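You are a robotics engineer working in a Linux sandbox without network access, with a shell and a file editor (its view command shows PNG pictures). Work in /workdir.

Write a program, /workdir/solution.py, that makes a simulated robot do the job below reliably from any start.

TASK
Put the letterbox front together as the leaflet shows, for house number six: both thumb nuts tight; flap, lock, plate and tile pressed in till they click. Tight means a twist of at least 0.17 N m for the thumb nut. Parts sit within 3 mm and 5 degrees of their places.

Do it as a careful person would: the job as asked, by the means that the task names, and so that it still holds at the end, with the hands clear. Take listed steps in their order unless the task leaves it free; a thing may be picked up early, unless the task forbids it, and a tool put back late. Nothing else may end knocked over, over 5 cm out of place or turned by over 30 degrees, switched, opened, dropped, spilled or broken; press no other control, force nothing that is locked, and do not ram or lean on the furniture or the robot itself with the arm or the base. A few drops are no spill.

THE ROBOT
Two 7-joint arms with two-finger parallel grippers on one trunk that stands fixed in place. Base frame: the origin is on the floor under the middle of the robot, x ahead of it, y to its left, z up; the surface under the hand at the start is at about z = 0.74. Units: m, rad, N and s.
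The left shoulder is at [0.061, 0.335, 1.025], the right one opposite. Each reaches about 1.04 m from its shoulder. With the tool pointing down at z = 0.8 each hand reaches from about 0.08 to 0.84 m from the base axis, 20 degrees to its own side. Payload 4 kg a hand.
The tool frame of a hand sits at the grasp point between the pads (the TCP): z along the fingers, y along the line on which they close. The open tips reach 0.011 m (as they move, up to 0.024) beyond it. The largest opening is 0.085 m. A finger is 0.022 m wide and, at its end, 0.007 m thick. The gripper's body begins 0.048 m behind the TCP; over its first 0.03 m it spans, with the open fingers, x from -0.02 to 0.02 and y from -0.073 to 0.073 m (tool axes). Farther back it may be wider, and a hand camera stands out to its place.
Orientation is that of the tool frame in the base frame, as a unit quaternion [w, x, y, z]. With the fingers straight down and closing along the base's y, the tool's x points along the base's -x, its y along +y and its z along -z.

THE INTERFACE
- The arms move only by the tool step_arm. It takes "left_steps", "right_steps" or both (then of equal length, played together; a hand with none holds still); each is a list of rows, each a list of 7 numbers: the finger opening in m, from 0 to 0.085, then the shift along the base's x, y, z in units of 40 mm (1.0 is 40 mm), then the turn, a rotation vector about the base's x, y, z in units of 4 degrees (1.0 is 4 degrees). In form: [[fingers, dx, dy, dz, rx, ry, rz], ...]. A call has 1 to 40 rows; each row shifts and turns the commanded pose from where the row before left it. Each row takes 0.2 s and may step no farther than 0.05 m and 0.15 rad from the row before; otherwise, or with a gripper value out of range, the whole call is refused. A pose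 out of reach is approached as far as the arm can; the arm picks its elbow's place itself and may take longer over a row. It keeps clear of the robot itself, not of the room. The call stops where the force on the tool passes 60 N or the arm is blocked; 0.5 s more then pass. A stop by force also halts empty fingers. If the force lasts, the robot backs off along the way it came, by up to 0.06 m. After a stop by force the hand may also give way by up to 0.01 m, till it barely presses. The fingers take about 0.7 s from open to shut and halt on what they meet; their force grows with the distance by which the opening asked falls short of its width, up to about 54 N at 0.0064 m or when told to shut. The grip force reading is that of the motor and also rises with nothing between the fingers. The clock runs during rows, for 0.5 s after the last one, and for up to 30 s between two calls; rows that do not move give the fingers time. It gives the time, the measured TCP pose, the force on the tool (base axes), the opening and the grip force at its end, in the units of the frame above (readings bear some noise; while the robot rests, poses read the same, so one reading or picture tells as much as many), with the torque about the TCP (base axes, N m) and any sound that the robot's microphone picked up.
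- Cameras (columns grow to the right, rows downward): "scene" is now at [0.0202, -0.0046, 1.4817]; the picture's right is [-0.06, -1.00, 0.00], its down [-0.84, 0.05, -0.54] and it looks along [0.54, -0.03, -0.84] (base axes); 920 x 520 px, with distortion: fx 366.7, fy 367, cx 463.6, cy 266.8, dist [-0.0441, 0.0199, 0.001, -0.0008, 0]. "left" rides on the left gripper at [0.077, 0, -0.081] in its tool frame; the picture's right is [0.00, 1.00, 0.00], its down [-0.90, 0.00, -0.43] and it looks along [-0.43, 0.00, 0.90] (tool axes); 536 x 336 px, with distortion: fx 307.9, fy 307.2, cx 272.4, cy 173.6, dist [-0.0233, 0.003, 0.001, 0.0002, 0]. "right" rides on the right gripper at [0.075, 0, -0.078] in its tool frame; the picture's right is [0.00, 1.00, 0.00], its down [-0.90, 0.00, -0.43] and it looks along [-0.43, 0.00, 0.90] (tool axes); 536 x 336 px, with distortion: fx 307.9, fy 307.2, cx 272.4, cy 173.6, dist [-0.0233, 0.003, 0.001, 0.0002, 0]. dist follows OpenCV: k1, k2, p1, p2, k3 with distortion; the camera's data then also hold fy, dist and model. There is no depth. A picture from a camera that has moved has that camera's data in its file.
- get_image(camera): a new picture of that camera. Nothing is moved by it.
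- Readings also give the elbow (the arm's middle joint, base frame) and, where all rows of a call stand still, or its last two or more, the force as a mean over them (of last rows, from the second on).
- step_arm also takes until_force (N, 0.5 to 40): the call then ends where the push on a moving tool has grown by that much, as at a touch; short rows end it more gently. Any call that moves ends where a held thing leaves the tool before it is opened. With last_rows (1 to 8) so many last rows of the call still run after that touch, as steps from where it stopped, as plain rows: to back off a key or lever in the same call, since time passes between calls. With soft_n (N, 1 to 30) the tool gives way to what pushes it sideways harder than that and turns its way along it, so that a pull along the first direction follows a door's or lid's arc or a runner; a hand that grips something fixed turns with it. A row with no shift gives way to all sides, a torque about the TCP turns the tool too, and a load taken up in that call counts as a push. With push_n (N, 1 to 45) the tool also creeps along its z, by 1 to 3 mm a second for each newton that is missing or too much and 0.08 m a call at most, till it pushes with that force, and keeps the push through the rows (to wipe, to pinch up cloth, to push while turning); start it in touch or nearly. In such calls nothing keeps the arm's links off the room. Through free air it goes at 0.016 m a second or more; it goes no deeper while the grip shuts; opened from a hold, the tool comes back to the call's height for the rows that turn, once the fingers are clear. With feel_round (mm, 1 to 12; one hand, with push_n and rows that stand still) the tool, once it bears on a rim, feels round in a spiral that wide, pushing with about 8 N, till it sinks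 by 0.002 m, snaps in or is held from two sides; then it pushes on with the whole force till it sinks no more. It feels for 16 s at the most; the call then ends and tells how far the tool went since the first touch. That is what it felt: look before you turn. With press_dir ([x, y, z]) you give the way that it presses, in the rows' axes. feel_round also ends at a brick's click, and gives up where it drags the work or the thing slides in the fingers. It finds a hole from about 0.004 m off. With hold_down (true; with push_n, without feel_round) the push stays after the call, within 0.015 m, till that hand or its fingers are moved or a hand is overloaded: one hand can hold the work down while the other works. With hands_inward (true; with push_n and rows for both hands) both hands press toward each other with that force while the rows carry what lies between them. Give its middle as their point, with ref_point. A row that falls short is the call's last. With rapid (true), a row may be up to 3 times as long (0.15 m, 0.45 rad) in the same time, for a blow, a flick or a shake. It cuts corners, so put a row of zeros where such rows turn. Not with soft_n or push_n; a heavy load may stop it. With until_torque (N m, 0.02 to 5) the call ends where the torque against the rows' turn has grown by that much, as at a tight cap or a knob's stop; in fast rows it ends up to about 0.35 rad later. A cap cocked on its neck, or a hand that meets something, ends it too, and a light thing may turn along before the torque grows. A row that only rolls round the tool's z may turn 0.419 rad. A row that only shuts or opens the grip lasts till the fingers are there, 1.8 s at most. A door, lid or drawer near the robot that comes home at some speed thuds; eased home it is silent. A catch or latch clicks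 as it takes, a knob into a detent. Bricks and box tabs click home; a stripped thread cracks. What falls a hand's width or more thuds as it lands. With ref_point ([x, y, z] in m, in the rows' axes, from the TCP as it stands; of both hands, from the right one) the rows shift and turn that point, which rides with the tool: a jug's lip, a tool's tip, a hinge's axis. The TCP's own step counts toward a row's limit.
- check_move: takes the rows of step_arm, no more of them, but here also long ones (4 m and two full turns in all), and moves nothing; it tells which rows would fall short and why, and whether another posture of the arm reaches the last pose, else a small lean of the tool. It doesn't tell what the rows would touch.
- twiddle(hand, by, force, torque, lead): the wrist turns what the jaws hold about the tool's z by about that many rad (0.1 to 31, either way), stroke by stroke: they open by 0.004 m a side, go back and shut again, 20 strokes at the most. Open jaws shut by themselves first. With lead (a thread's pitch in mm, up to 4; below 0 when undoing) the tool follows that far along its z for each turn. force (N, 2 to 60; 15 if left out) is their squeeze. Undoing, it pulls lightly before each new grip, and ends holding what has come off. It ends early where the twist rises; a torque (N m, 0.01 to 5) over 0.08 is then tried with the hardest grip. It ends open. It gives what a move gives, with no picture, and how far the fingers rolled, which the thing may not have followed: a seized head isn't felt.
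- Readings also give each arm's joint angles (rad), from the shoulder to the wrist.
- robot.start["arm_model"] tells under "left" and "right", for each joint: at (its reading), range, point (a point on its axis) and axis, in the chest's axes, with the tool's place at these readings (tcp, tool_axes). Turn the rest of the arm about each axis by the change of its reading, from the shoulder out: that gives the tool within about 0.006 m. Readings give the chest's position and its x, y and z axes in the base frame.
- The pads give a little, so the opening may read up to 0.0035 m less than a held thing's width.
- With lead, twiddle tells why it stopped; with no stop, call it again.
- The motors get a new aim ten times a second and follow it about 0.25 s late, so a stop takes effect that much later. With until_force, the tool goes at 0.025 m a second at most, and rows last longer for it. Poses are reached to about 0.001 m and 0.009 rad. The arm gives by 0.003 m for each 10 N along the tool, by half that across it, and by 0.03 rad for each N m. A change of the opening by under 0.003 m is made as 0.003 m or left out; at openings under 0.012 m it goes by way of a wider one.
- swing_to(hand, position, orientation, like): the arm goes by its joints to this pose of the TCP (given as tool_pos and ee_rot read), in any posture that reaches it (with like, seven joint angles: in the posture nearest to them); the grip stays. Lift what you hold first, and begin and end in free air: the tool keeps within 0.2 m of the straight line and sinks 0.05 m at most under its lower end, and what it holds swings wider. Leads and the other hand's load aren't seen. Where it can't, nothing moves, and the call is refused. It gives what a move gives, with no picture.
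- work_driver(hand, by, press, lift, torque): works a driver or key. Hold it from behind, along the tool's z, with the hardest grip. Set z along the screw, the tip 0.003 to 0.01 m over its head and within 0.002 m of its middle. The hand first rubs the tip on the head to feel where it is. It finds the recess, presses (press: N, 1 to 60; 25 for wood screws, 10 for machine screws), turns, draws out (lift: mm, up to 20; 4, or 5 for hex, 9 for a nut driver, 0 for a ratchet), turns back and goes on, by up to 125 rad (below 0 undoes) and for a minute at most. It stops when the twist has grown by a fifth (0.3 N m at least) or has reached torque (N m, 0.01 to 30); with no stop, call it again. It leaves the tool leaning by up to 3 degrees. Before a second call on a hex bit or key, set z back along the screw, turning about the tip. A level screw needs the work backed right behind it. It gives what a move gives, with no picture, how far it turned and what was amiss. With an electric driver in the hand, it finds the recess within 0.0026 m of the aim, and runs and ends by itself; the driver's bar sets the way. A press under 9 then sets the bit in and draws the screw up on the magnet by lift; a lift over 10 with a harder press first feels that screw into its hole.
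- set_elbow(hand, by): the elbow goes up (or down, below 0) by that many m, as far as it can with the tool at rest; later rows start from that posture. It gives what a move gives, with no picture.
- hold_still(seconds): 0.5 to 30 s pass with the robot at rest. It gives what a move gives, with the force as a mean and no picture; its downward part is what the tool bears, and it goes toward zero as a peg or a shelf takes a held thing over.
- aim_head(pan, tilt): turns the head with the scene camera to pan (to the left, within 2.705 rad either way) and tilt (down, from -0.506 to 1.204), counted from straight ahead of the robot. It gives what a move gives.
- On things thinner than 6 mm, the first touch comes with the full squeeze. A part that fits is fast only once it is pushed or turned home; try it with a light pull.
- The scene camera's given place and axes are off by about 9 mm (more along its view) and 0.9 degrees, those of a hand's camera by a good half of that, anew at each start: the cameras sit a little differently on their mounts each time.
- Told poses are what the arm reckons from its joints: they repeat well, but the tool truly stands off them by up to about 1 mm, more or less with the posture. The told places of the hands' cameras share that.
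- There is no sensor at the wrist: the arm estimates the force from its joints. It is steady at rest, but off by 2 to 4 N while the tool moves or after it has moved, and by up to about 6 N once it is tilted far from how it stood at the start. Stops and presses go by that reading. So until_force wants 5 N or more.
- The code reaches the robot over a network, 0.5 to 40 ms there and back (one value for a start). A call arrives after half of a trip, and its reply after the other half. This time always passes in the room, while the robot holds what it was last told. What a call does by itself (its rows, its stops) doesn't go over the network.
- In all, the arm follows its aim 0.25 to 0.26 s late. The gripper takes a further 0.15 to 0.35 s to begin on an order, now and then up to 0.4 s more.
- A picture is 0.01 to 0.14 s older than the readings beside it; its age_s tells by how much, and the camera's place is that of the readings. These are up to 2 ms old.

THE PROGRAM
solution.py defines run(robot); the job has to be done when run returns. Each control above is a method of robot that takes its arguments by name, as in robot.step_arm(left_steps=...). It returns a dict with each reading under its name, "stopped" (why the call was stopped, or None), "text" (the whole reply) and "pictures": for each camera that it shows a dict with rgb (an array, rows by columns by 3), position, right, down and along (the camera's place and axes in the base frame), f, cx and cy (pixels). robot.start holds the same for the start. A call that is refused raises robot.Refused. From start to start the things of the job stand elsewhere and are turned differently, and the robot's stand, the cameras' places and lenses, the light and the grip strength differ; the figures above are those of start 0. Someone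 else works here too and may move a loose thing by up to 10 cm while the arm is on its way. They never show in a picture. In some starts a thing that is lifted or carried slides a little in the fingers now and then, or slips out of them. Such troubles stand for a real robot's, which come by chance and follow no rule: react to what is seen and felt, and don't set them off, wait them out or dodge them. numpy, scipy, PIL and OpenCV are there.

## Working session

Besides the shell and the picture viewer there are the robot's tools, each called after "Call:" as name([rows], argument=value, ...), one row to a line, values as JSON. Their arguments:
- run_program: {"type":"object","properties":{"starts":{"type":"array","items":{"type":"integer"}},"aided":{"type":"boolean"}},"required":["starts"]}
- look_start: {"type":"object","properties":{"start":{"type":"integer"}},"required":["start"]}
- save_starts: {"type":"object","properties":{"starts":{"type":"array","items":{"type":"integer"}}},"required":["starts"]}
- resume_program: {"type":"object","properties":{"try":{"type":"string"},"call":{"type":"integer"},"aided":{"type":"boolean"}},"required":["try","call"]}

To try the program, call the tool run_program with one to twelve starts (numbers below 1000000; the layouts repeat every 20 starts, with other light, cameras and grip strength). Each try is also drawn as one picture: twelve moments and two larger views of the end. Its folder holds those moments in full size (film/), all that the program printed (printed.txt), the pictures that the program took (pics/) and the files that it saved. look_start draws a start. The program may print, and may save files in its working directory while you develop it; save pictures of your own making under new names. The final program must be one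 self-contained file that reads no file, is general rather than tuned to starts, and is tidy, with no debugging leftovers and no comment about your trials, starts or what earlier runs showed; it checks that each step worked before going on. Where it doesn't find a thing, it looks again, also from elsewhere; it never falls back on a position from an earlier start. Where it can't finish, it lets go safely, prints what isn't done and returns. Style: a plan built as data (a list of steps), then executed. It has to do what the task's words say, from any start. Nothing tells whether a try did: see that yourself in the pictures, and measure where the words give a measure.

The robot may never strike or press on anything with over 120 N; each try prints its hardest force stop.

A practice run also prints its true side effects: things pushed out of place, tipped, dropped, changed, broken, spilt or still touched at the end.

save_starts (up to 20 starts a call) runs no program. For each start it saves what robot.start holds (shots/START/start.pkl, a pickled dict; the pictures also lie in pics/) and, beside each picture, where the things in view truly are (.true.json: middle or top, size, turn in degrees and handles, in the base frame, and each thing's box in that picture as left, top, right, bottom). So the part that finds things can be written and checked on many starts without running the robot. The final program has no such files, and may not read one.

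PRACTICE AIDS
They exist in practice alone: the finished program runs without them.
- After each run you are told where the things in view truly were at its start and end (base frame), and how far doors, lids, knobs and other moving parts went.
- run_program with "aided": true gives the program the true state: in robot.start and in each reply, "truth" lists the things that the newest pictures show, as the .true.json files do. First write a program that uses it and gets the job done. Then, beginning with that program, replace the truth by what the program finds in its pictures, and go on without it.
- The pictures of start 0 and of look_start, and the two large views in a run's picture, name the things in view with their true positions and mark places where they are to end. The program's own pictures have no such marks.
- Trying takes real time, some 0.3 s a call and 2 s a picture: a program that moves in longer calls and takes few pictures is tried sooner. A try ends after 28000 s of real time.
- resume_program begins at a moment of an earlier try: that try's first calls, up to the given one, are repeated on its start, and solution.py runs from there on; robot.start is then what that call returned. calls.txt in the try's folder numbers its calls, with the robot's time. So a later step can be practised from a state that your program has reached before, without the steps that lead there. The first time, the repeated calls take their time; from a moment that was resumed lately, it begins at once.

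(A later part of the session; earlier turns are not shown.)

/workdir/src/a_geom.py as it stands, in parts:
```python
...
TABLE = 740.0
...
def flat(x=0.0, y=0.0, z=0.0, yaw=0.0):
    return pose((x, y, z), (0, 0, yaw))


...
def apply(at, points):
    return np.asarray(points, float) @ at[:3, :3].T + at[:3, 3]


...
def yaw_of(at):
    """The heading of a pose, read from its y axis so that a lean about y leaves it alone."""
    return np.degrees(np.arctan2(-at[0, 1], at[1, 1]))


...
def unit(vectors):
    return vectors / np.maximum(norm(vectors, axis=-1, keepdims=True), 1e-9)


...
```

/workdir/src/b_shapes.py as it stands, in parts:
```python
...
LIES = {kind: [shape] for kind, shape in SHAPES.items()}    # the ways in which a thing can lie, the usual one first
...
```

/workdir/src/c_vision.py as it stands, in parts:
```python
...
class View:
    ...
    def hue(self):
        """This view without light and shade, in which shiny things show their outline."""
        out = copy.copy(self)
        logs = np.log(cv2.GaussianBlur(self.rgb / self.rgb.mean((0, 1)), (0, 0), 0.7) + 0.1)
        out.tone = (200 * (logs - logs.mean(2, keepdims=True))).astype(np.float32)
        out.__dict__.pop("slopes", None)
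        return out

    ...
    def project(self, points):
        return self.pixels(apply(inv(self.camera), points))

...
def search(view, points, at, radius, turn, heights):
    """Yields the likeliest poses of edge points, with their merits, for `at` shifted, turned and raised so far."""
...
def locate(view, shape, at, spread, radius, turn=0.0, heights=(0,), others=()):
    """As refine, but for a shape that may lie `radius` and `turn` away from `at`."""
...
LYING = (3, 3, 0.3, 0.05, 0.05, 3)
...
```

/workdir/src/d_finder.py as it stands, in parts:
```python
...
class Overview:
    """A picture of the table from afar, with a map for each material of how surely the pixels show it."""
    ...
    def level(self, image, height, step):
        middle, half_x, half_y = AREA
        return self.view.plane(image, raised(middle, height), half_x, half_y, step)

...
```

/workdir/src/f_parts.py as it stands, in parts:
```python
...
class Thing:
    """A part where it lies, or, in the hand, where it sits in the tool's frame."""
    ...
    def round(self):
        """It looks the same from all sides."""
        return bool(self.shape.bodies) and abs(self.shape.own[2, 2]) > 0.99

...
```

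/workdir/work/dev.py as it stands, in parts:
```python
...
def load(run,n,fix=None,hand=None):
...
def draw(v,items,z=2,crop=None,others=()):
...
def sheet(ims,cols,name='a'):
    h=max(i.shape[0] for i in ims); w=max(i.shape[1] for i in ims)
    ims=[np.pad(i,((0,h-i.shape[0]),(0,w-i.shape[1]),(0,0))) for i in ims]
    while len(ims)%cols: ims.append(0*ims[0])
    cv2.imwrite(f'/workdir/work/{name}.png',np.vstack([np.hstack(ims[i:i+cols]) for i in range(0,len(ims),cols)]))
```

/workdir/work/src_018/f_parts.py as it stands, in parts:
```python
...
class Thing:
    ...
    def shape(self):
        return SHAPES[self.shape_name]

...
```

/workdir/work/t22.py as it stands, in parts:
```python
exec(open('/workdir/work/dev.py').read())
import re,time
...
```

```bash
cd /workdir && awk '/STEP lock/{c=1} /STEP plate/{c=0} c' runs/019_start44/log.txt | grep -v picture | cut -c1-200 | sed 's/ F \[[^]]*\]//'; grep -A22 "\[290\]" runs/019_start44/log.txt | cut -c1-250
```

```text
# STEP lock
  [191] 692.1 step_ r  [299.7 -479.8 1080.3 0.1 0.1 90.0] w 85.1 j [0.1 -0.1 0.6 1.8 0.1 1.4 -1.1] 
  [192] 695.3 swing r  [300.0 -479.8 1080.2 0.2 0.2 90.0] w 85.1 j [-0.8 -0.1 -0.2 1.8 -0.0 1.4 -1.0] 
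  [193] 696.3 aim_h r {'pan': 0.0, 'tilt': 0.95} [300.0 -479.7 1080.4 0.2 0.2 90.0] w 85.1 j [-0.8 -0.1 -0.2 1.8 -0.0 1.4 -1.0] 
# chose right 1.53 [(-75, 353, 37)]
  [196] 699.8 step_ r  [376.0 -282.6 865.3 -0.1 -0.1 115.2] w 85.1 j [-0.3 0.4 -0.5 2.2 0.3 0.7 -1.6] 
# sight lock [358.7 -239.9 740.0 -0.0 0.0 52.7] [43.9 63.8 38.8 72.6] [43.9 63.8 38.8 72.6] 24
# direct 27.64
# chose right 5.63 [(36, 312, 16), (51, 313, 16), (66, 315, 17), (66, 315, 16)]
  [199] 706.0 step_ r  [353.9 -246.4 800.5 -0.2 0.1 -127.4] w 36.9 j [-0.4 0.7 -0.9 2.3 0.9 0.6 -0.3] 
# sight lock [362.7 -241.1 740.0 -0.0 0.0 52.1] [40.3] [40.3] 8
  [201] 707.1 step_ r  [358.1 -246.5 795.4 0.1 -0.3 -127.9] w 36.5 j [-0.3 0.7 -0.9 2.3 0.9 0.6 -0.3] 
  [202] 709.4 step_ r {'until_force': 6} [358.4 -246.1 773.1 -0.1 -0.1 -127.9] w 36.5 j [-0.3 0.7 -0.8 2.3 1.0 0.6 -0.4] 
  [203] 710.4 step_ r  [358.4 -247.4 773.2 0.1 0.3 -127.9] w 36.9 j [-0.3 0.7 -0.8 2.3 1.0 0.5 -0.4] 
  [204] 711.3 step_ r  [358.2 -246.4 773.0 -0.2 0.1 -128.1] w 36.5 j [-0.3 0.7 -0.8 2.3 1.0 0.6 -0.4] 
  [205] 712.2 step_ r  [358.3 -246.5 773.2 -0.2 0.1 -127.9] w 36.5 j [-0.3 0.7 -0.8 2.3 1.0 0.6 -0.4] 
  [206] 713.6 step_ r  [358.4 -247.4 773.4 0.1 -0.3 -128.1] w 23.2 j [-0.3 0.7 -0.8 2.3 1.0 0.6 -0.4] 
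  [207] 715.7 step_ r  [357.6 -247.2 774.3 0.2 0.1 -97.2] w 23.2 j [-0.4 0.8 -0.9 2.3 1.1 0.6 0.0] 
  [208] 716.7 step_ r {'until_force': 6} [357.9 -247.0 773.4 -0.4 0.1 -97.3] w 23.2 j [-0.4 0.8 -0.9 2.3 1.1 0.7 0.1] 
  [209] 717.8 step_ r  [357.9 -247.0 773.4 -0.3 0.1 -97.3] w 36.9 j [-0.4 0.8 -0.9 2.3 1.1 0.7 0.1] 
  [210] 719.2 step_ r  [357.5 -247.1 818.1 -0.3 0.1 -97.3] w 36.9 j [-0.5 0.7 -1.0 2.2 0.9 0.8 0.2] 
# chose right 0.93 [(66, 373, 45)]
  [212] 721.4 step_ r  [358.5 -204.5 900.2 0.2 0.2 -90.0] w 85.1 j [-0.5 0.6 -1.3 2.1 0.7 1.0 0.4] 
# recognise lock 1 [358.6 -232.6 740.0 -0.0 -0.0 0.0] False 0.53 [358.7 -239.9 740.0 0.0 0.0 82.7] 2
# chose right 0.89 [(65, 356, 35)]
  [215] 726.0 step_ r  [358.6 -197.4 854.8 0.2 -0.3 -90.0] w 85.1 j [-0.4 0.7 -1.2 2.1 0.8 0.9 0.3] 
# recognise lock 0 [358.1 -240.8 740.0 0.0 0.0 -103.2] False 0.71 [358.6 -232.6 740.0 -0.0 -0.0 0.0] 1
# direct 5.05
# chose right 5.05 [(-124, 481, 69), (-124, 483, 66), (-108, 529, 48), (-108, 522, 42)]
  [218] 738.5 step_ r  [364.0 -219.2 794.8 0.1 45.4 77.3] w 36.9 j [0.7 0.9 -0.0 1.7 -2.7 -1.2 0.3] 
# sight lock [357.3 -241.7 740.0 0.0 0.0 -102.9] [63.1] [63.1] 8
  [220] 739.5 step_ r  [362.4 -221.3 789.0 -0.2 44.7 76.8] w 36.9 j [0.7 0.9 -0.0 1.8 -2.7 -1.2 0.3] 
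  [221] 741.9 step_ r {'until_force': 6} [362.5 -220.6 766.7 0.2 44.9 77.3] w 36.9 j [0.7 0.9 -0.0 1.7 -2.7 -1.2 0.3] 
  [222] 742.8 step_ r  [362.5 -220.6 766.9 0.2 44.8 77.3] w 36.9 j [0.7 0.9 -0.0 1.7 -2.7 -1.2 0.3] 
  [223] 743.8 step_ r  [362.6 -220.5 765.6 0.1 45.3 76.9] w 36.9 j [0.7 1.0 -0.0 1.7 -2.7 -1.2 0.3] 
  [224] 744.7 step_ r  [362.5 -220.2 766.6 0.1 45.3 76.9] w 36.9 j [0.7 1.0 -0.0 1.7 -2.7 -1.2 0.3] 
  [225] 746.0 step_ r  [361.9 -220.5 766.7 -0.4 45.2 77.3] w 23.2 j [0.7 1.0 -0.0 1.8 -2.7 -1.2 0.2] 
# gripped lock [356.6 -241.8 740.0 -0.0 -0.0 -102.8] 0.63 offset [-0.7 -0.2 -0.7 -0.3 0.1 -0.0]
  [227] 747.2 step_ r  [361.7 -221.0 796.7 -0.0 45.1 77.0] w 23.2 j [0.7 0.9 -0.0 1.8 -2.7 -1.2 0.3] 
  [228] 751.8 step_ r  [438.9 58.8 864.2 -0.5 -31.8 117.6] w 23.2 j [-0.1 1.0 -1.1 1.6 -2.7 -0.8 1.1] 
# base panel [441.4 71.0 775.3 -0.0 -0.0 -91.8] 0.79
  [230] 754.2 step_ r  [438.0 59.4 832.3 -0.1 -32.0 118.1] w 23.2 j [-0.1 1.1 -1.1 1.6 -2.6 -0.8 1.1] 
# base panel [441.3 72.3 775.6 -0.0 -0.0 -91.8] 0.71
  [232] 755.3 step_ r  [439.3 59.4 830.3 -0.1 -32.0 118.1] w 23.2 j [-0.1 1.1 -1.1 1.6 -2.6 -0.8 1.1] 
  [233] 756.2 step_ r  [438.5 60.5 829.9 -0.4 -31.7 117.7] w 23.2 j [-0.1 1.1 -1.1 1.6 -2.6 -0.8 1.1] 
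  [234] 757.7 step_ r {'until_force': 6} [439.2 60.3 823.5 -0.4 -31.7 117.7] w 23.2 j [-0.1 1.1 -1.1 1.6 -2.6 -0.8 1.1] ["stopped in row 5 (right hand): the force on the tool chang
# landed 16.86 [-0.0 0.7 16.9 0.2 -0.1 29.9]
  [235] 760.1 step_ r {'push_n': 12, 'feel_round': 3, 'press_dir': [0, 0, -1]} [439.6 59.1 812.1 -0.2 -32.0 117.7] w 22.8 j [-0.1 1.1 -1.1 1.6 -2.6 -0.8 1.1] ['the right tool went s
# felt 5.52 [1.1 0.9 5.5 -0.0 0.2 29.9]
  [236] 761.2 step_ r  [439.5 59.2 812.0 -0.2 -32.0 117.7] w 31.5 j [-0.1 1.1 -1.1 1.6 -2.6 -0.8 1.1] 
  [237] 762.6 step_ r  [439.9 59.4 857.3 -0.1 -32.0 117.5] w 31.5 j [-0.1 1.1 -1.1 1.5 -2.6 -0.9 1.1] 
# chose right 1.65 [(-47, 590, 60)]
  [239] 767.1 step_ r  [467.7 68.0 854.7 0.1 0.0 178.1] w 85.1 j [0.3 1.0 -1.1 1.3 -2.2 -1.3 1.7] 
# base panel [441.3 69.6 775.0 -0.0 -0.0 -91.8] 0.62
# keyway 35.67 0.49
# chose right 9.64 [(-43, 557, 52), (-79, 557, 52)]
  [242] 771.2 step_ r  [433.7 66.8 843.4 0.1 -0.0 -176.0] w 34.6 j [0.3 1.0 -1.1 1.4 -2.2 -1.3 1.7] 
  [243] 773.7 step_ r {'until_force': 6} [432.3 66.9 817.6 0.1 -0.0 -176.0] w 34.6 j [0.3 1.1 -1.1 1.4 -2.2 -1.2 1.7] 
  [244] 774.7 step_ r  [432.5 66.9 817.9 0.1 -0.0 -176.1] w 34.6 j [0.3 1.1 -1.1 1.4 -2.2 -1.2 1.7] 
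  [245] 775.6 step_ r  [433.5 67.0 819.2 0.1 -0.0 -176.1] w 34.6 j [0.3 1.1 -1.1 1.4 -2.2 -1.2 1.7] 
  [246] 776.7 step_ r  [433.3 67.1 819.3 -0.5 0.0 -176.0] w 22.8 j [0.3 1.1 -1.1 1.4 -2.2 -1.2 1.7] 
  [247] 778.5 step_ r  [433.6 68.0 819.0 0.1 0.2 147.9] w 22.8 j [0.3 1.0 -1.0 1.4 -2.3 -1.1 1.2] 
  [248] 779.8 step_ r  [433.7 67.2 817.9 0.1 0.2 147.9] w 35.0 j [0.3 1.0 -1.0 1.4 -2.3 -1.1 1.2] 
  [249] 781.2 step_ r  [433.7 66.4 858.1 0.1 0.2 147.9] w 35.0 j [0.3 1.0 -1.0 1.4 -2.3 -1.2 1.2] 
# chose right 1.56 [(-46, 588, 60)]
  [251] 784.9 step_ r  [467.5 66.3 854.7 0.3 -0.3 178.1] w 85.1 j [0.3 1.1 -1.1 1.3 -2.2 -1.3 1.7] 
# base panel [441.2 69.3 775.0 -0.0 -0.0 -91.8] 0.60
# keyway -0.73 0.47
# chose right 10.04 [(-49, 557, 52)]
  [254] 789.4 step_ r  [433.4 66.2 844.7 -0.2 0.2 178.1] w 0.0 j [0.3 1.0 -1.1 1.4 -2.2 -1.3 1.6] 
  [255] 790.3 step_ r  [433.5 66.5 842.1 -0.1 0.2 178.1] w 0.0 j [0.3 1.0 -1.1 1.4 -2.2 -1.2 1.6] 
  [256] 791.2 step_ r  [433.4 66.5 841.2 -0.1 -0.3 178.6] w 0.0 j [0.3 1.0 -1.1 1.4 -2.2 -1.3 1.7] 
  [257] 793.4 step_ r {'until_force': 6} [432.9 66.6 826.2 -0.1 0.2 178.2] w 0.0 j [0.3 1.1 -1.1 1.4 -2.2 -1.2 1.6] ["stopped in row 8 (right hand): the force on the tool changed by
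  [258] 794.3 step_ r  [432.9 66.7 826.1 -0.1 0.3 178.2] w 0.0 j [0.3 1.1 -1.1 1.4 -2.2 -1.2 1.6] 
  [259] 795.3 step_ r  [432.9 67.3 826.0 -0.1 0.3 178.2] w 0.0 j [0.3 1.1 -1.1 1.4 -2.2 -1.2 1.6] 
  [260] 796.2 step_ r  [432.8 66.8 824.9 -0.1 0.3 178.2] w 0.0 j [0.3 1.1 -1.1 1.4 -2.2 -1.2 1.6] 
  [261] 797.1 step_ r  [432.8 67.0 824.4 -0.1 0.3 178.2] w 0.0 j [0.3 1.1 -1.1 1.4 -2.2 -1.2 1.6] 
  [262] 798.1 step_ r  [433.2 66.3 820.0 -0.0 0.3 178.2] w 0.0 j [0.3 1.1 -1.1 1.4 -2.2 -1.2 1.6] ['heard: snap']
# pushed 1.00 [-4.7 -3.2 14.3] -6.20 1
  [263] 799.0 step_ r  [433.3 66.2 820.1 -0.1 0.3 178.2] w 0.0 j [0.3 1.1 -1.1 1.4 -2.2 -1.2 1.6] 
  [264] 800.4 step_ r  [433.2 66.6 859.8 -0.1 0.3 178.2] w 0.0 j [0.3 1.0 -1.1 1.4 -2.2 -1.3 1.7] 
# chose right 1.49 [(-46, 593, 63)]
  [266] 803.5 step_ r  [467.6 65.6 876.9 0.3 -0.2 178.3] w 84.7 j [0.3 1.0 -1.1 1.3 -2.2 -1.4 1.8] 
# base panel [441.2 69.7 775.2 -0.0 -0.0 -91.8] 0.68
# confirm lock [0.4 0.5 -0.0 -0.0 0.0 0.1] 1.00 0.61 1.57 None
  [290] picture right
# held plate [-0.1 0.0 -0.0 -0.0 -0.3 0.0] 0.99
# base panel [442.6 69.4 775.0 0.0 0.0 -91.8] 0.83
  [291] 836.4 step_ r  [451.2 106.9 821.8 0.3 7.7 -91.1] F [0.7, 1.0, 1.2] w 23.9 j [0.3 1.6 -1.8 1.4 -1.5 -1.7 3.1] 
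  [292] 837.4 step_ r  [451.1 107.0 820.6 0.3 7.7 -91.1] F [0.0, 1.9, 0.4] w 23.9 j [0.3 1.6 -1.8 1.4 -1.5 -1.7 3.1] 
  [293] 838.3 step_ r  [452.0 106.0 820.2 -0.1 7.8 -91.0] F [-0.1, 2.6, -0.5] w 23.9 j [0.3 1.5 -1.8 1.4 -1.5 -1.7 3.1] 
  [294] 839.9 step_ r {'until_force': 6} [452.0 106.8 811.1 0.0 7.7 -91.1] F [-0.7, 2.7, 0.5] w 23.9 j [0.3 1.6 -1.8 1.4 -1.5 -1.7 3.1] ["stopped in row 5 (right hand): the force on the tool changed by as much as was asked; the commanded pose now lie
# landed 0.93 [0.2 0.3 0.9 -0.2 -0.1 -0.1]
  [295] 840.9 step_ r  [451.9 107.2 811.0 0.1 8.0 -91.1] F [-2.3, 1.5, 6.1] w 23.9 j [0.3 1.6 -1.8 1.4 -1.5 -1.7 3.1] 
  [296] 841.8 step_ r  [451.9 107.1 810.9 0.1 8.0 -91.1] F [-2.5, 2.2, 9.0] w 23.9 j [0.2 1.6 -1.8 1.4 -1.5 -1.7 3.1] 
  [297] 842.7 step_ r  [451.9 107.2 810.9 0.2 8.0 -91.1] F [-3.4, 1.3, 13.9] w 23.9 j [0.2 1.6 -1.8 1.4 -1.5 -1.7 3.1] 
  [298] 843.7 step_ r  [451.9 107.1 810.8 0.2 8.1 -91.1] F [-3.9, 0.4, 17.0] w 23.9 j [0.2 1.6 -1.8 1.4 -1.5 -1.7 3.1] 
  [299] 844.6 step_ r  [451.9 107.1 810.8 0.2 8.1 -91.1] F [-4.8, -1.0, 21.8] w 23.9 j [0.2 1.6 -1.8 1.4 -1.5 -1.7 3.1] 
  [300] 845.6 step_ r  [451.9 107.1 810.7 0.2 8.2 -91.1] F [-5.4, -1.8, 24.9] w 23.9 j [0.2 1.6 -1.8 1.4 -1.5 -1.7 3.1] 
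  [301] 846.5 step_ r  [451.9 107.1 810.6 0.2 8.3 -91.2] F [-6.5, -3.3, 29.5] w 23.9 j [0.2 1.6 -1.8 1.4 -1.5 -1.7 3.1] 
  [302] 847.5 step_ r  [452.0 106.9 809.8 0.2 8.2 -91.1] F [-8.1, -4.5, 31.6] w 23.9 j [0.2 1.6 -1.8 1.4 -1.5 -1.7 3.1] ['heard: snap']
# pushed 0.50 [-8.1 -4.5 31.6] -1.30 1
  [303] 848.4 step_ r  [451.9 106.7 809.9 0.2 8.0 -91.1] F [-1.4, 4.8, 0.7] w 23.9 j [0.2 1.5 -1.8 1.4 -1.5 -1.7 3.1] 
  [304] 849.9 step_ r  [452.0 106.6 809.9 0.2 8.0 -91.1] F [-2.1, 2.6, -0.4] w 31.5 j [0.2 1.5 -1.8 1.4 -1.5 -1.7 3.1] 
  [305] 850.8 step_ r  [452.3 105.4 831.4 0.2 8.0 -91.1] F [-0.1, 2.0, -0.8] w 31.5 j [0.2 1.5 -1.8 1.4 -1.6 -1.7 3.1] ['right hand out of reach, approached as far as the arm can: row 2 (row 2: joint 7 at its end (1 is at the shoulder); short by 0.00
# FAILED plate the right hand did not get there: out of reach 
  [306] 852.0 step_ r  [452.3 105.5 831.4 0.2 8.0 -91.1] F [0.0, 2.0, -0.8] w 41.4 j [0.2 1.5 -1.8 1.4 -1.6 -1.7 3.1] 
  [307] 852.9 step_ r  [453.9 103.3 860.8 -0.3 8.0 -91.5] F [-1.1, 2.9, -1.5] w 41.4 j [0.3 1.5 -1.9 1.3 -1.6 -1.7 3.1] ['right hand out of reach, approached as far as the arm can: row 2 (row 2: joint 7 at its end (1 is at the shoulder); short by 0.0
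```

```bash
cd /workdir && python3 - <<'E'
import pickle
s=pickle.load(open('shots/0/start.pkl','rb'))
for h in ('left','right'):
    m=s['arm_model'][h]
    print(h, m.keys() if isinstance(m,dict) else type(m))
    for k,v in m.items(): 
        if k=='joints':
            for j in v: print('  ',j)
        else: print(k,v)
E
grep -c "REFUSED" runs/01[6-9]*/log.txt | grep -v ":0"
```

```text
left dict_keys(['at', 'range', 'point', 'axis', 'slides', 'tcp', 'tool_axes'])
at [0.12828, 0.60668, -0.57526, 1.23482, 0.32009, 1.39015, 2.46388]
range [[-3.05433, 3.05433], [-2.19911, 2.19911], [-3.05433, 3.05433], [0.03491, 2.53073], [-3.05433, 3.05433], [-2.04204, 2.04204], [-3.05433, 3.05433]]
point [[0.06, 0.33, -0.1284], [0.0607, 0.3353, 0.0], [0.1805, 0.3263, 0.1728], [0.2959, 0.306, 0.3477], [0.4521, 0.1725, 0.312], [0.5331, 0.1071, 0.2929], [0.5328, 0.1069, 0.1254]]
axis [[0.0, 0.0, -1.0], [0.128, 0.9918, 0.0], [0.5654, -0.073, 0.8216], [0.5507, 0.7749, -0.3102], [0.7661, -0.6168, -0.1806], [0.627, 0.779, -0.0007], [-0.0012, 0.0001, -1.0]]
slides [False, False, False, False, False, False, False]
tcp [0.5326, 0.1069, -0.0166]
tool_axes [[-1.0, 0.0, 0.0012], [0.0, 1.0, 0.0001], [-0.0012, 0.0001, -1.0]]
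right dict_keys(['at', 'range', 'point', 'axis', 'slides', 'tcp', 'tool_axes'])
at [2.12756, -0.66898, 1.38701, 1.6263, 0.65921, 1.63904, 2.40733]
range [[-3.05433, 3.05433], [-2.19911, 2.19911], [-3.05433, 3.05433], [0.03491, 2.53073], [-3.05433, 3.05433], [-2.04204, 2.04204], [-3.05433, 3.05433]]
point [[0.06, -0.33, -0.1284], [0.0646, -0.3272, 0.0], [0.1389, -0.4346, 0.165], [0.2043, -0.5418, 0.334], [0.3549, -0.3987, 0.3524], [0.4331, -0.3276, 0.3598], [0.4333, -0.3275, 0.1923]]
axis [[0.0, 0.0, 1.0], [-0.8489, -0.5285, 0.0], [-0.3278, 0.5265, -0.7845], [-0.5628, 0.5581, 0.6097], [-0.7395, -0.6695, -0.0697], [-0.671, 0.7414, -0.0017], [-0.0023, 0.0002, 1.0]]
slides [False, False, False, False, False, False, False]
tcp [0.4337, -0.3275, 0.0503]
tool_axes [[-1.0, -0.0013, -0.0023], [-0.0013, 1.0, -0.0002], [0.0023, -0.0002, -1.0]]
runs/016_start20/log.txt:4
runs/019_start44/log.txt:1
```

```bash
cd /workdir && grep -A10 "^  \[307\]" runs/019_start44/log.txt | cut -c1-330; grep -h -A2 -B2 REFUSED runs/016_start20/log.txt | cut -c1-200 | head -8; python3 - <<'E'
import glob,re
import numpy as np
for f in sorted(glob.glob('/workdir/runs/01[789]*/log.txt')):
    J=[(l.split()[0],[float(x) for x in m.group(1).split()]) for l in open(f) for m in [re.search(r' j \[([^]]*)\]',l)] if m and 'aim_h' not in l][6:]
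    A=np.array([j for _,j in J]); 
    print(f.split('/')[-2],'min j6 %.1f max|j5| %.1f max|j7| %.1f max j4 %.1f max|j3| %.1f max j2 %.1f'%(A[:,5].min(),abs(A[:,4]).max(),abs(A[:,6]).max(),A[:,3].max(),abs(A[:,2]).max(),A[:,1].max()))
E
```

```text
  [307] 852.9 step_ r  [453.9 103.3 860.8 -0.3 8.0 -91.5] F [-1.1, 2.9, -1.5] w 41.4 j [0.3 1.5 -1.9 1.3 -1.6 -1.7 3.1] ['right hand out of reach, approached as far as the arm can: row 2 (row 2: joint 7 at its end (1 is at the shoulder); short by 0.031']
  [308] 859.4 step_ r  [301.2 -482.3 1050.1 -0.1 -0.1 89.3] F [0.4, 2.2, 0.4] w 41.4 j [-1.6 0.9 -2.1 1.9 -2.4 -1.8 1.0] 
# FAILED plate the right hand did not get there: out of reach 
  [309] 860.5 step_ r  [301.3 -482.1 1050.1 -0.1 -0.1 89.1] F [1.1, 2.0, 0.3] w 51.7 j [-1.6 0.9 -2.1 1.9 -2.4 -1.8 1.0] 
  [310] 862.3 step_ r  [300.0 -479.7 1080.0 -0.1 -0.2 90.1] F [-0.4, 2.6, -1.8] w 51.7 j [-1.6 0.8 -2.1 1.8 -2.4 -1.8 1.1] 
  [311] 874.0 swing r  [299.9 -480.2 1079.6 -0.2 -0.0 89.9] F [0.2, 3.5, -0.8] w 51.7 j [-0.9 -0.1 -0.3 1.8 -0.0 1.4 -1.0] 
  [312] 875.0 aim_h r {'pan': 0.0, 'tilt': 0.95} [300.0 -480.1 1079.7 -0.2 -0.0 89.9] F [0.3, 3.5, -0.6] w 51.7 j [-0.9 -0.1 -0.3 1.8 -0.0 1.4 -1.0] 
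  [313] picture scene
# spot frame [487.0 78.0 740.0 0.0 0.0 -90.0] 0.81
# spot tile [550.0 -99.0 740.0 0.0 0.0 75.0] 0.94
# chose left 1.99 [(59, 556, 64)]
# chose right 1.96 [(-74, 686)]
  [338] 923.3 step_ l  [300.4 480.6 1080.2 -0.1 -0.1 -90.2] F [0.7, -0.2, 1.4] w 84.9 j [0.6 0.8 2.2 1.8 2.5 -1.8 -3.1] 
  [339] REFUSED swing_to was refused: it found no way there; nothing moved
# FAILED plate swing_to was refused: it found no way there; nothing moved
  [340] 924.7 step_ l  [300.5 480.4 1080.1 -0.2 -0.1 -90.2] F [0.5, -0.3, 1.5] w 84.9 j [0.6 0.8 2.2 1.8 2.5 -1.8 -3.1] 
  [341] REFUSED swing_to was refused: it found no way there; nothing moved
# FAILED plate swing_to was refused: it found no way there; nothing moved
  [342] 926.0 step_ l  [300.1 479.4 1079.9 0.1 -0.1 -89.8] F [1.3, 0.1, 0.6] w 84.9 j [0.6 0.8 2.2 1.8 2.5 -1.8 -3.1] 
017_start30 min j6 0.4 max|j5| 1.2 max|j7| 3.0 max j4 2.2 max|j3| 1.3 max j2 1.1
017_start31 min j6 1.1 max|j5| 1.1 max|j7| 1.9 max j4 1.8 max|j3| 1.8 max j2 1.1
017_start41 min j6 0.4 max|j5| 1.1 max|j7| 3.0 max j4 2.1 max|j3| 1.3 max j2 1.4
017_start46 min j6 0.6 max|j5| 0.9 max|j7| 1.7 max j4 1.8 max|j3| 1.0 max j2 1.2
018_start42 min j6 0.2 max|j5| 1.2 max|j7| 2.9 max j4 2.4 max|j3| 1.8 max j2 1.3
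018_start43 min j6 1.3 max|j5| 1.1 max|j7| 1.8 max j4 1.8 max|j3| 1.3 max j2 1.2
018_start44 min j6 0.7 max|j5| 1.2 max|j7| 1.9 max j4 2.2 max|j3| 1.4 max j2 1.2
018_start45 min j6 0.5 max|j5| 1.3 max|j7| 3.0 max j4 2.3 max|j3| 1.8 max j2 1.2
018_start47 min j6 0.5 max|j5| 1.2 max|j7| 2.9 max j4 2.4 max|j3| 1.8 max j2 1.6
018_start48 min j6 0.3 max|j5| 1.2 max|j7| 3.0 max j4 2.4 max|j3| 1.4 max j2 1.3
018_start49 min j6 0.4 max|j5| 1.1 max|j7| 2.0 max j4 2.2 max|j3| 1.8 max j2 1.1
018_start51 min j6 0.5 max|j5| 1.1 max|j7| 3.1 max j4 2.4 max|j3| 1.4 max j2 1.2
018_start52 min j6 0.4 max|j5| 1.1 max|j7| 2.9 max j4 2.1 max|j3| 1.2 max j2 1.4
018_start53 min j6 0.3 max|j5| 1.2 max|j7| 2.9 max j4 2.4 max|j3| 1.9 max j2 1.3
018_start54 min j6 0.3 max|j5| 1.1 max|j7| 3.1 max j4 2.3 max|j3| 1.3 max j2 1.2
018_start66 min j6 0.6 max|j5| 1.5 max|j7| 2.8 max j4 2.1 max|j3| 2.1 max j2 1.5
019_start43 min j6 0.3 max|j5| 1.5 max|j7| 3.0 max j4 2.3 max|j3| 1.3 max j2 1.5
019_start44 min j6 -1.8 max|j5| 2.7 max|j7| 3.1 max j4 2.3 max|j3| 2.1 max j2 1.6
019_start48 min j6 0.4 max|j5| 1.2 max|j7| 3.0 max j4 2.4 max|j3| 1.3 max j2 1.3
019_start49 min j6 0.4 max|j5| 1.1 max|j7| 1.9 max j4 2.2 max|j3| 1.8 max j2 1.1
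019_start55 min j6 0.4 max|j5| 1.2 max|j7| 1.9 max j4 2.4 max|j3| 1.8 max j2 1.1
019_start56 min j6 0.6 max|j5| 1.0 max|j7| 1.9 max j4 2.5 max|j3| 1.3 max j2 1.2
019_start57 min j6 0.9 max|j5| 0.7 max|j7| 2.0 max j4 1.8 max|j3| 0.8 max j2 1.1
019_start58 min j6 0.6 max|j5| 1.2 max|j7| 3.1 max j4 2.3 max|j3| 1.3 max j2 1.3
019_start59 min j6 0.4 max|j5| 1.2 max|j7| 3.1 max j4 2.5 max|j3| 1.5 max j2 1.1
019_start66 min j6 0.6 max|j5| 1.2 max|j7| 2.8 max j4 2.1 max|j3| 1.2 max j2 1.5
```

```bash
cd /workdir && grep -H -B1 "sight lock" runs/01[6-9]*/log.txt | grep -v "^--" | paste - - | sed 's/runs\///; s/\/log.txt-//; s/runs[^#]*#//' | awk '{$1=$1};1' | cut -c1-170 | grep " 24$" ; python3 - <<'E'
exec(open('work/dev.py').read())
ims=[]
for run,n in (('019_start44',197),('019_start44',200),('019_start44',213),('019_start44',216),('019_start44',219),('019_start44',226)):
    v=load(run,n); im=draw(v,[],z=5,crop=((358,-240,750),45)); cv2.putText(im,f'{run[-2:]} {n}',(5,20),0,.7,(0,0,255),2); ims.append(im)
sheet(ims,3)
E
```

```text
016_start20 [285] picture right sight lock [316.4 -252.4 740.0 -0.0 -0.0 -92.3] 0.65 24
017_start30 [259] picture right sight lock [357.0 -280.7 740.0 0.0 0.0 -114.6] 0.66 24
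017_start41 [195] picture right sight lock [636.9 -223.2 740.0 0.0 -0.0 150.6] 0.96 24
017_start41 [209] picture right sight lock [641.9 -224.4 740.0 -0.0 0.0 -94.9] 0.71 24
018_start42 [184] picture right sight lock [413.6 -238.5 740.0 -0.0 0.0 -42.9] [56.1 39.4 80.3 41.4] [56.1 39.4 80.3 41.4] 24
018_start45 [164] picture right sight lock [503.1 -163.1 740.0 0.0 0.0 25.0] [68.1 52.5 50.0 43.5] [68.1 52.5 50.0 43.5] 24
018_start47 [200] picture right sight lock [465.0 -330.1 740.0 -0.0 0.0 129.7] [79.3 48.5 44.1 82.8] [79.3 48.5 44.1 82.8] 24
018_start48 [177] picture right sight lock [553.0 -245.4 740.0 -0.0 0.0 -160.9] [45.5 44.1 81.2 37.3] [45.5 44.1 81.2 37.3] 24
018_start51 [184] picture right sight lock [251.4 -185.1 740.0 -0.0 -0.0 -46.5] [50.0 50.0 74.2 47.0] [50.0 50.0 74.2 47.0] 24
018_start52 [170] picture right sight lock [645.3 -124.0 740.0 0.0 0.0 -179.8] [50.0 73.0 71.4 55.1] [50.0 73.0 71.4 55.1] 24
018_start52 [186] picture right sight lock [642.7 -123.5 740.0 -0.0 0.0 92.0] [76.3 44.1 61.5 47.8] [76.3 44.1 61.5 47.8] 24
018_start53 [173] picture left sight lock [460.2 -152.6 740.0 0.0 0.0 74.8] [88.1 41.2 48.5 55.0] [88.1 41.2 48.5 55.0] 24
018_start53 [187] picture left sight lock [460.8 -151.9 740.0 0.0 -0.0 106.1] [87.7 36.1 53.0 42.2] [87.7 36.1 53.0 42.2] 24
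018_start54 [173] picture right sight lock [463.3 -262.3 740.0 -0.0 -0.0 -56.4] [49.2 40.7 89.2 43.9] [49.2 40.7 89.2 43.9] 24
018_start66 [247] picture right sight lock [519.2 -130.8 740.0 0.0 0.0 -133.7] [47.1 45.8 74.6 39.4] [47.1 45.8 74.6 39.4] 24
019_start43 [227] picture right sight lock [600.5 -167.9 740.0 -0.0 -0.0 -160.8] [56.7 55.9 69.4 47.0] [56.7 55.9 69.4 47.0] 24
019_start44 [197] picture right sight lock [358.7 -239.9 740.0 -0.0 0.0 52.7] [43.9 63.8 38.8 72.6] [43.9 63.8 38.8 72.6] 24
019_start48 [195] picture right sight lock [552.5 -244.8 740.0 0.0 0.0 -158.9] [47.8 60.3 73.4 43.9] [47.8 60.3 73.4 43.9] 24
019_start58 [222] picture right sight lock [533.7 -120.5 740.0 0.0 0.0 -165.4] [43.8 77.4 32.8 47.8] [43.8 77.4 32.8 47.8] 24
019_start59 [189] picture right sight lock [216.6 -192.4 740.0 0.0 -0.0 134.6] [91.1 34.3 59.1 43.3] [91.1 34.3 59.1 43.3] 24
019_start66 [273] picture right sight lock [519.0 -129.5 740.0 0.0 0.0 -133.0] [47.5 47.5 71.6 40.0] [47.5 47.5 71.6 40.0] 24
```

View /workdir/work/a.png

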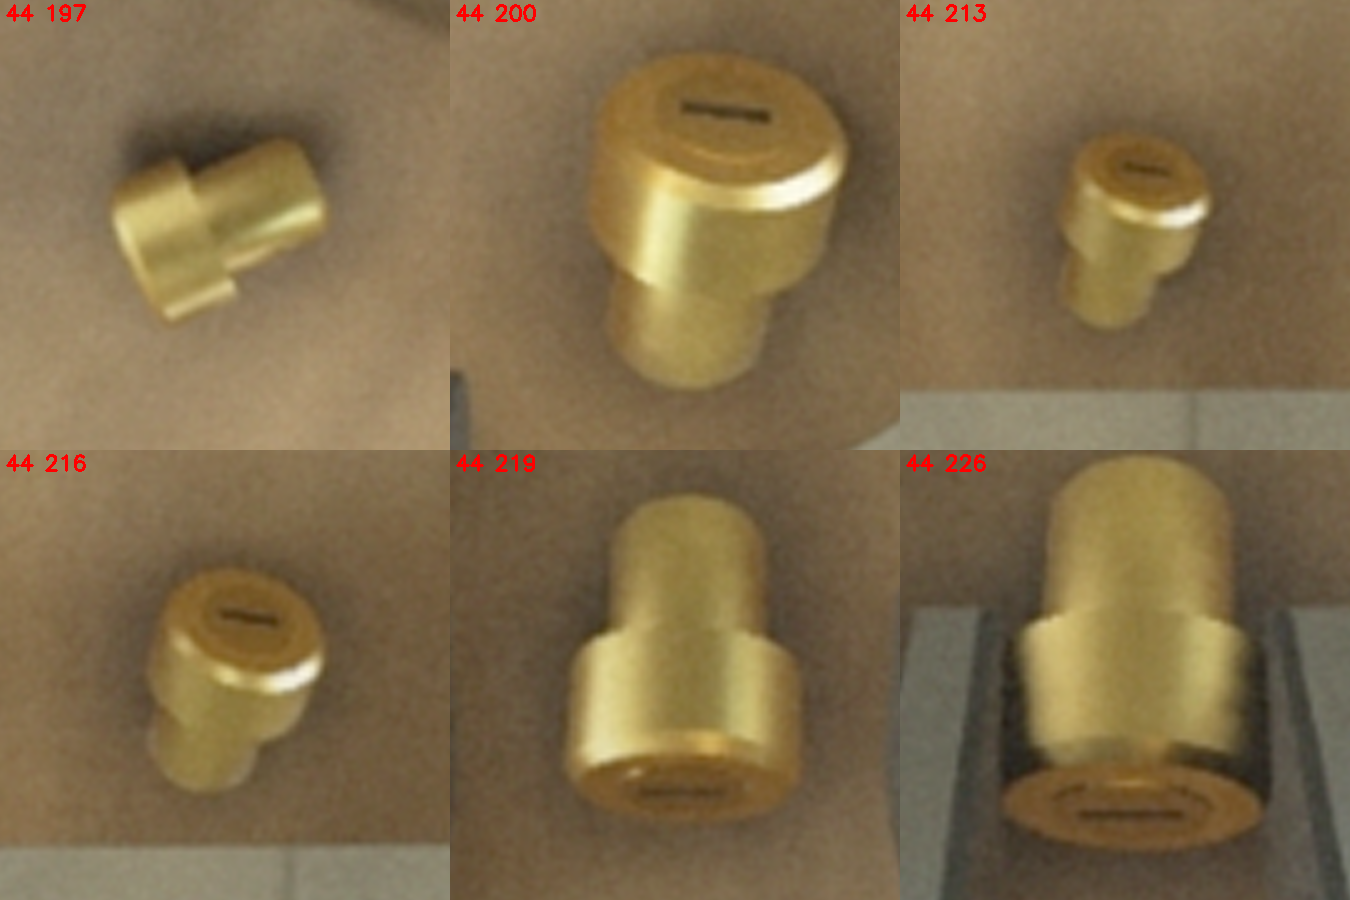

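```bash
cd /workdir && cat > work/t23.py <<'E'
exec(open('/workdir/work/dev.py').read())
import re
def filled(view, thing):
    hulls=[cv2.convexHull(np.round(8*view.project(apply(thing.own,body))).astype(np.int32)) for body in thing.shape.bodies]
    mask=np.zeros(view.rgb.shape[:2],np.uint8)
    for hull in hulls: cv2.fillConvexPoly(mask,hull,1,shift=3)
    near=cv2.distanceTransform(1-mask,cv2.DIST_L2,3)<0.4*np.sqrt(mask.sum())
    t=view.hue.tone[near]
    inside=mask[near].astype(float)
    g=t[:,1]-t[:,2]
    g=np.clip(g,*np.percentile(g,(25,80)))
    return unit(g-g.mean())@unit(inside-inside.mean())
for f in sorted(glob.glob('/workdir/runs/01[6-9]*/log.txt')):
    run=f.split('/')[-2]; L=open(f).read()
    for n,x,y in re.findall(r'\[(\d+)\] picture \w+\n# sight lock \[(\S+) (\S+)[^\n]* 24\n',L):
        v=load(run,int(n)); tr=[t for t in v.truth or [] if t['name']=='lock barrel']
        out=[]
        for k,s in enumerate(LIES['lock']):
          for yaw in (0,90,180,270) if k==0 else (0,):
            at,share=locate(v.hue,s,flat(float(x),float(y),TABLE,yaw),LYING,12,45 if k==0 else 0)
            out.append((filled(v,Thing('lock',at,s)),share,k,yaw_of(at)))
        out.sort(reverse=True)
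        print(run[-7:],n,tr[0]['yaw'] if tr else '?',' | '.join('%.2f %.2f L%d %4.0f'%o for o in out[:4]))
E
python3 work/t23.py
```

```text
start20 285 -99.0 0.88 0.70 L0  -95 | 0.71 0.57 L0   83 | 0.63 0.47 L2   -0 | 0.54 0.36 L0  134
start30 259 -114.0 0.66 0.64 L0 -113 | 0.56 0.40 L0 -134 | 0.52 0.49 L2   -0 | 0.51 0.53 L0   64
start41 195 151.0 0.96 0.95 L0  151 | 0.88 0.47 L0  137 | 0.86 0.46 L2    0 | 0.79 0.53 L0  -52
start41 209 -28.0 0.94 0.69 L0  -95 | 0.90 0.53 L2    0 | 0.80 0.58 L1   -0 | 0.78 0.41 L0   70
start42 184 -44.0 0.95 0.82 L0  -44 | 0.95 0.82 L0  -44 | 0.81 0.48 L1    0 | 0.77 0.53 L0  136
start45 164 20.0 0.93 0.65 L0   20 | 0.80 0.46 L0   43 | 0.74 0.41 L0 -135 | 0.73 0.56 L0 -170
start47 200 130.0 0.96 0.74 L0  129 | 0.94 0.67 L0  133 | 0.90 0.58 L2   -0 | 0.87 0.44 L1   -0
start48 177 -159.0 0.91 0.70 L0 -159 | 0.74 0.45 L0   10 | 0.71 0.41 L0 -136 | 0.69 0.44 L0   70
start51 184 -46.0 0.93 0.73 L0  -47 | 0.93 0.73 L0  -47 | 0.81 0.62 L1   -0 | 0.79 0.50 L0  121
start52 170 180.0 0.92 0.73 L0 -179 | 0.73 0.57 L0  -15 | 0.71 0.42 L0   99 | 0.71 0.40 L2   -0
start52 186 127.0 0.92 0.76 L0   92 | 0.76 0.60 L0  -74 | 0.75 0.51 L1   -0 | 0.62 0.52 L2   -0
start53 173 73.0 0.94 0.90 L0   75 | 0.83 0.52 L1    0 | 0.78 0.48 L2    0 | 0.73 0.46 L0 -105
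start53 187 67.0 0.96 0.84 L0  106 | 0.91 0.63 L2   -0 | 0.80 0.58 L0  -50 | 0.78 0.51 L0  -46
start54 173 -57.0 0.95 0.88 L0  -56 | 0.83 0.52 L1    0 | 0.80 0.38 L2   -0 | 0.79 0.47 L0  137
start66 247 -134.0 0.95 0.75 L0 -134 | 0.94 0.77 L0 -131 | 0.82 0.44 L1   -0 | 0.79 0.46 L0   85
start43 227 -160.0 0.92 0.76 L0 -166 | 0.75 0.57 L0    5 | 0.74 0.56 L0   66 | 0.71 0.44 L1    0
start44 197 -135.0 0.91 0.68 L0 -135 | 0.89 0.63 L0 -134 | 0.77 0.68 L0   53 | 0.75 0.53 L0   46
start48 195 -159.0 0.96 0.81 L0 -161 | 0.80 0.39 L0 -135 | 0.77 0.63 L0   60 | 0.73 0.44 L0  -11
start58 222 -166.0 0.91 0.81 L0 -166 | 0.76 0.50 L1    0 | 0.73 0.49 L0   -0 | 0.73 0.45 L0   50
start59 189 135.0 0.96 0.89 L0  135 | 0.95 0.91 L0  135 | 0.90 0.57 L2   -0 | 0.79 0.46 L0  -65
start66 273 -134.0 0.93 0.72 L0 -133 | 0.93 0.70 L0 -133 | 0.79 0.49 L0   89 | 0.77 0.47 L0   26
```

```bash
cd /workdir && grep -h -o "step_.*out of reach.*" runs/01[789]*/log.txt | sed 's/F \[[^]]*\]//' | cut -c1-260 | head -20; grep -c "check .*fall short" runs/01[89]*/log.txt | grep -v ":0"; grep -E "twidd|base|confirm|STEP|SLID|FAILED" runs/017_start30/log.txt | cut -c1-170 | sed -n '/left nut/,/STEP lock/p' | head -50
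```

```text
step_ r  [647.5 -30.7 1039.6 -0.1 -0.0 -34.7]  w 85.3 j [0.5 1.1 -0.9 0.0 0.9 2.0 2.0] ['right hand out of reach, approached as far as the arm can: row 5 (row 5: joint 4 at its end (1 is at the shoulder); short by 0.025']
step_ r  [646.6 -28.8 1041.7 -0.0 -0.4 -32.8]  w 85.3 j [0.5 1.1 -0.9 0.0 0.9 2.0 2.1] ['right hand out of reach, approached as far as the arm can: row 1 (row 1: joint 4 at its end (1 is at the shoulder); short by 0.012']
step_ r  [452.3 105.4 831.4 0.2 8.0 -91.1]  w 31.5 j [0.2 1.5 -1.8 1.4 -1.6 -1.7 3.1] ['right hand out of reach, approached as far as the arm can: row 2 (row 2: joint 7 at its end (1 is at the shoulder); short by 0.008']
step_ r  [453.9 103.3 860.8 -0.3 8.0 -91.5]  w 41.4 j [0.3 1.5 -1.9 1.3 -1.6 -1.7 3.1] ['right hand out of reach, approached as far as the arm can: row 2 (row 2: joint 7 at its end (1 is at the shoulder); short by 0.031']
runs/018_start42/log.txt:1
runs/019_start44/log.txt:3
runs/019_start56/log.txt:1
runs/019_start59/log.txt:40
runs/019_start66/log.txt:1
# STEP left nut
# base panel [451.2 -28.0 775.1 -0.0 0.0 -93.7] 0.63
# base panel [451.1 -28.1 775.0 -0.0 -0.0 -93.6] 0.64
  [194] 364.2 twidd r {'by': 20.0, 'force': 20, 'torque': 0.28, 'lead': 1.0} [456.4 56.2 813.2 0.7 0.3 26.1] F [-0.7, 0.3, 0.9] w 37.3 j [1.1 0.9 0.7 1.4 -0.6 1.0 -3.0] [
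# twiddled ['head pan, tilt: [0.0, 0.949]', 'fingers rolled: 14.661', 'strokes: 6'] 30.20
  [195] 392.9 twidd r {'by': 20.0, 'force': 20, 'torque': 0.28, 'lead': 1.0} [459.4 56.3 815.6 -0.2 -1.0 129.3] F [3.3, -1.6, 3.7] w 24.1 j [0.9 0.8 0.2 1.4 -0.2 0.9 -1.5
# twiddled ['stopped: the force on the tool passed its limit at 60 N (the readings are from after the stop); the commanded pose is now the measured one', 'fingers rolled:
  [196] 465.8 twidd r {'by': 20.0, 'force': 20, 'torque': 0.28, 'lead': 1.0} [460.5 55.8 815.8 1.6 0.1 39.3] F [-1.6, 1.1, 0.9] w 36.0 j [1.1 0.9 0.6 1.4 -0.6 1.0 -2.8] [
# twiddled ['stops so far: 1, the hardest at 60 N', 'fingers rolled: 14.608', 'strokes: 7'] 32.80
  [197] 492.6 twidd r {'by': 20.0, 'force': 20, 'torque': 0.28, 'lead': 1.0} [460.4 56.6 815.9 0.9 -1.2 108.2] F [1.2, 0.6, 0.1] w 36.0 j [0.9 0.8 0.3 1.4 -0.3 1.0 -1.8] 
# twiddled ['fingers rolled: 2.635', 'strokes: 3', 'stopped: the twist at the wrist rose to the torque asked for'] 32.90
# confirm left nut [-3.2 1.9 0.0 -0.0 0.0 0.0] 0.50 None
# STEP right nut
# base panel [449.1 -28.5 775.0 0.0 -0.0 -94.5] 0.09
# FAILED right nut the frame is not where it was
# base panel [508.6 -17.8 775.0 -0.0 0.0 -55.0] 0.45
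# base panel [508.2 -17.5 775.0 -0.0 0.0 -54.9] 0.51
  [250] 632.7 twidd r {'by': 20.0, 'force': 20, 'torque': 0.28, 'lead': 1.0} [558.4 -88.4 810.6 -0.9 -1.4 14.7] F [-0.8, 0.1, 0.6] w 36.0 j [0.8 0.9 0.7 1.5 -0.6 1.0 -2.9
# twiddled ['stops so far: 1, the hardest at 60 N', 'fingers rolled: 16.057', 'strokes: 6'] 27.60
  [251] 692.4 twidd r {'by': 20.0, 'force': 20, 'torque': 0.28, 'lead': 1.0} [558.4 -88.6 808.8 -1.1 -1.0 14.3] F [0.0, 0.6, 0.4] w 36.0 j [0.9 0.9 0.7 1.5 -0.7 1.0 -2.9]
# twiddled ['stops so far: 1, the hardest at 60 N', 'fingers rolled: 12.566', 'strokes: 5'] 25.80
  [252] 746.5 twidd r {'by': 20.0, 'force': 20, 'torque': 0.28, 'lead': 1.0} [558.6 -88.3 808.7 -0.5 0.8 78.6] F [-0.1, 0.4, 0.9] w 36.0 j [0.7 0.9 0.5 1.4 -0.4 1.0 -1.9]
# twiddled ['fingers rolled: 8.762', 'strokes: 5', 'stopped: the twist at the wrist rose to the torque asked for'] 25.70
# confirm right nut [2.2 0.4 0.0 -0.0 0.0 -0.0] 0.35 None
# STEP lock
```

```bash
cd /workdir && ls runs/019_start57/*.pkl | head -8 && python3 - <<'E'
exec(open('work/dev.py').read())
v=load('019_start57',13); o=Overview(v)
ims=[draw(v,[],z=1)]
a=[np.uint8(255*o.level(o.maps[k],30,3.0))[::-1,::-1].T for k in ('pale','wood')]
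ims.append(cv2.cvtColor(np.hstack(a),cv2.COLOR_GRAY2BGR))
sheet(ims,1)
E
```

```text
runs/019_start57/p006.pkl
runs/019_start57/p008.pkl
runs/019_start57/p010.pkl
runs/019_start57/p016.pkl
runs/019_start57/p018.pkl
runs/019_start57/p023.pkl
runs/019_start57/p025.pkl
runs/019_start57/p030.pklTraceback (most recent call last):
  File "<stdin>", line 2, in <module>
  File "<string>", line 8, in load
IndexError: list index out of range
```

View /workdir/work/a.png

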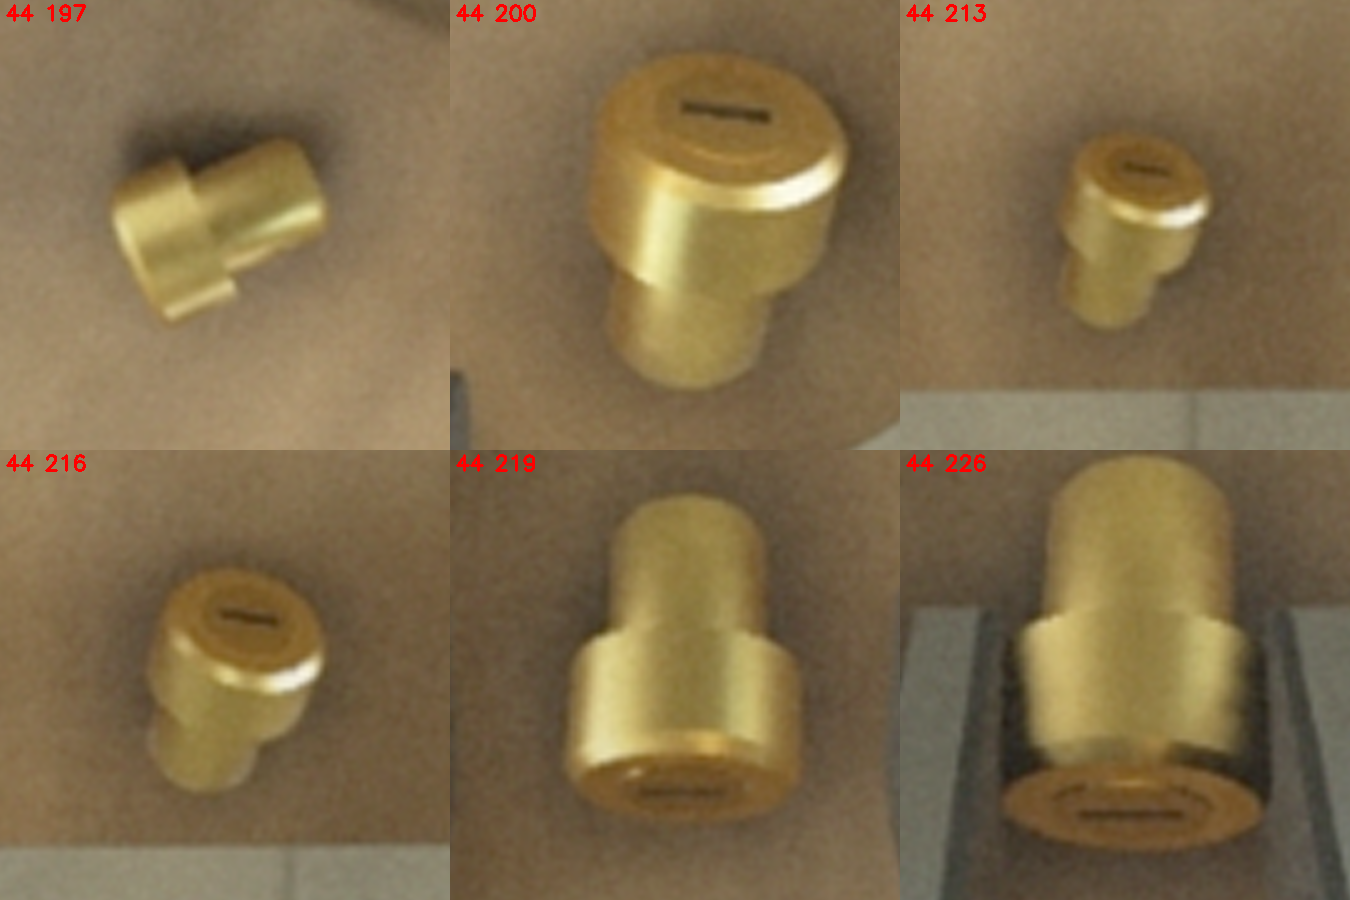

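```bash
cd /workdir && python3 - <<'E'
exec(open('work/dev.py').read())
v=load('019_start57',16); o=Overview(v)
ims=[draw(v,[],z=1)]
a=[np.uint8(255*o.level(o.maps[k],30,3.0))[::-1,::-1].T for k in ('pale','wood')]
ims.append(cv2.cvtColor(np.hstack(a),cv2.COLOR_GRAY2BGR))
sheet(ims,1)
E
```

```text
(no output)
```

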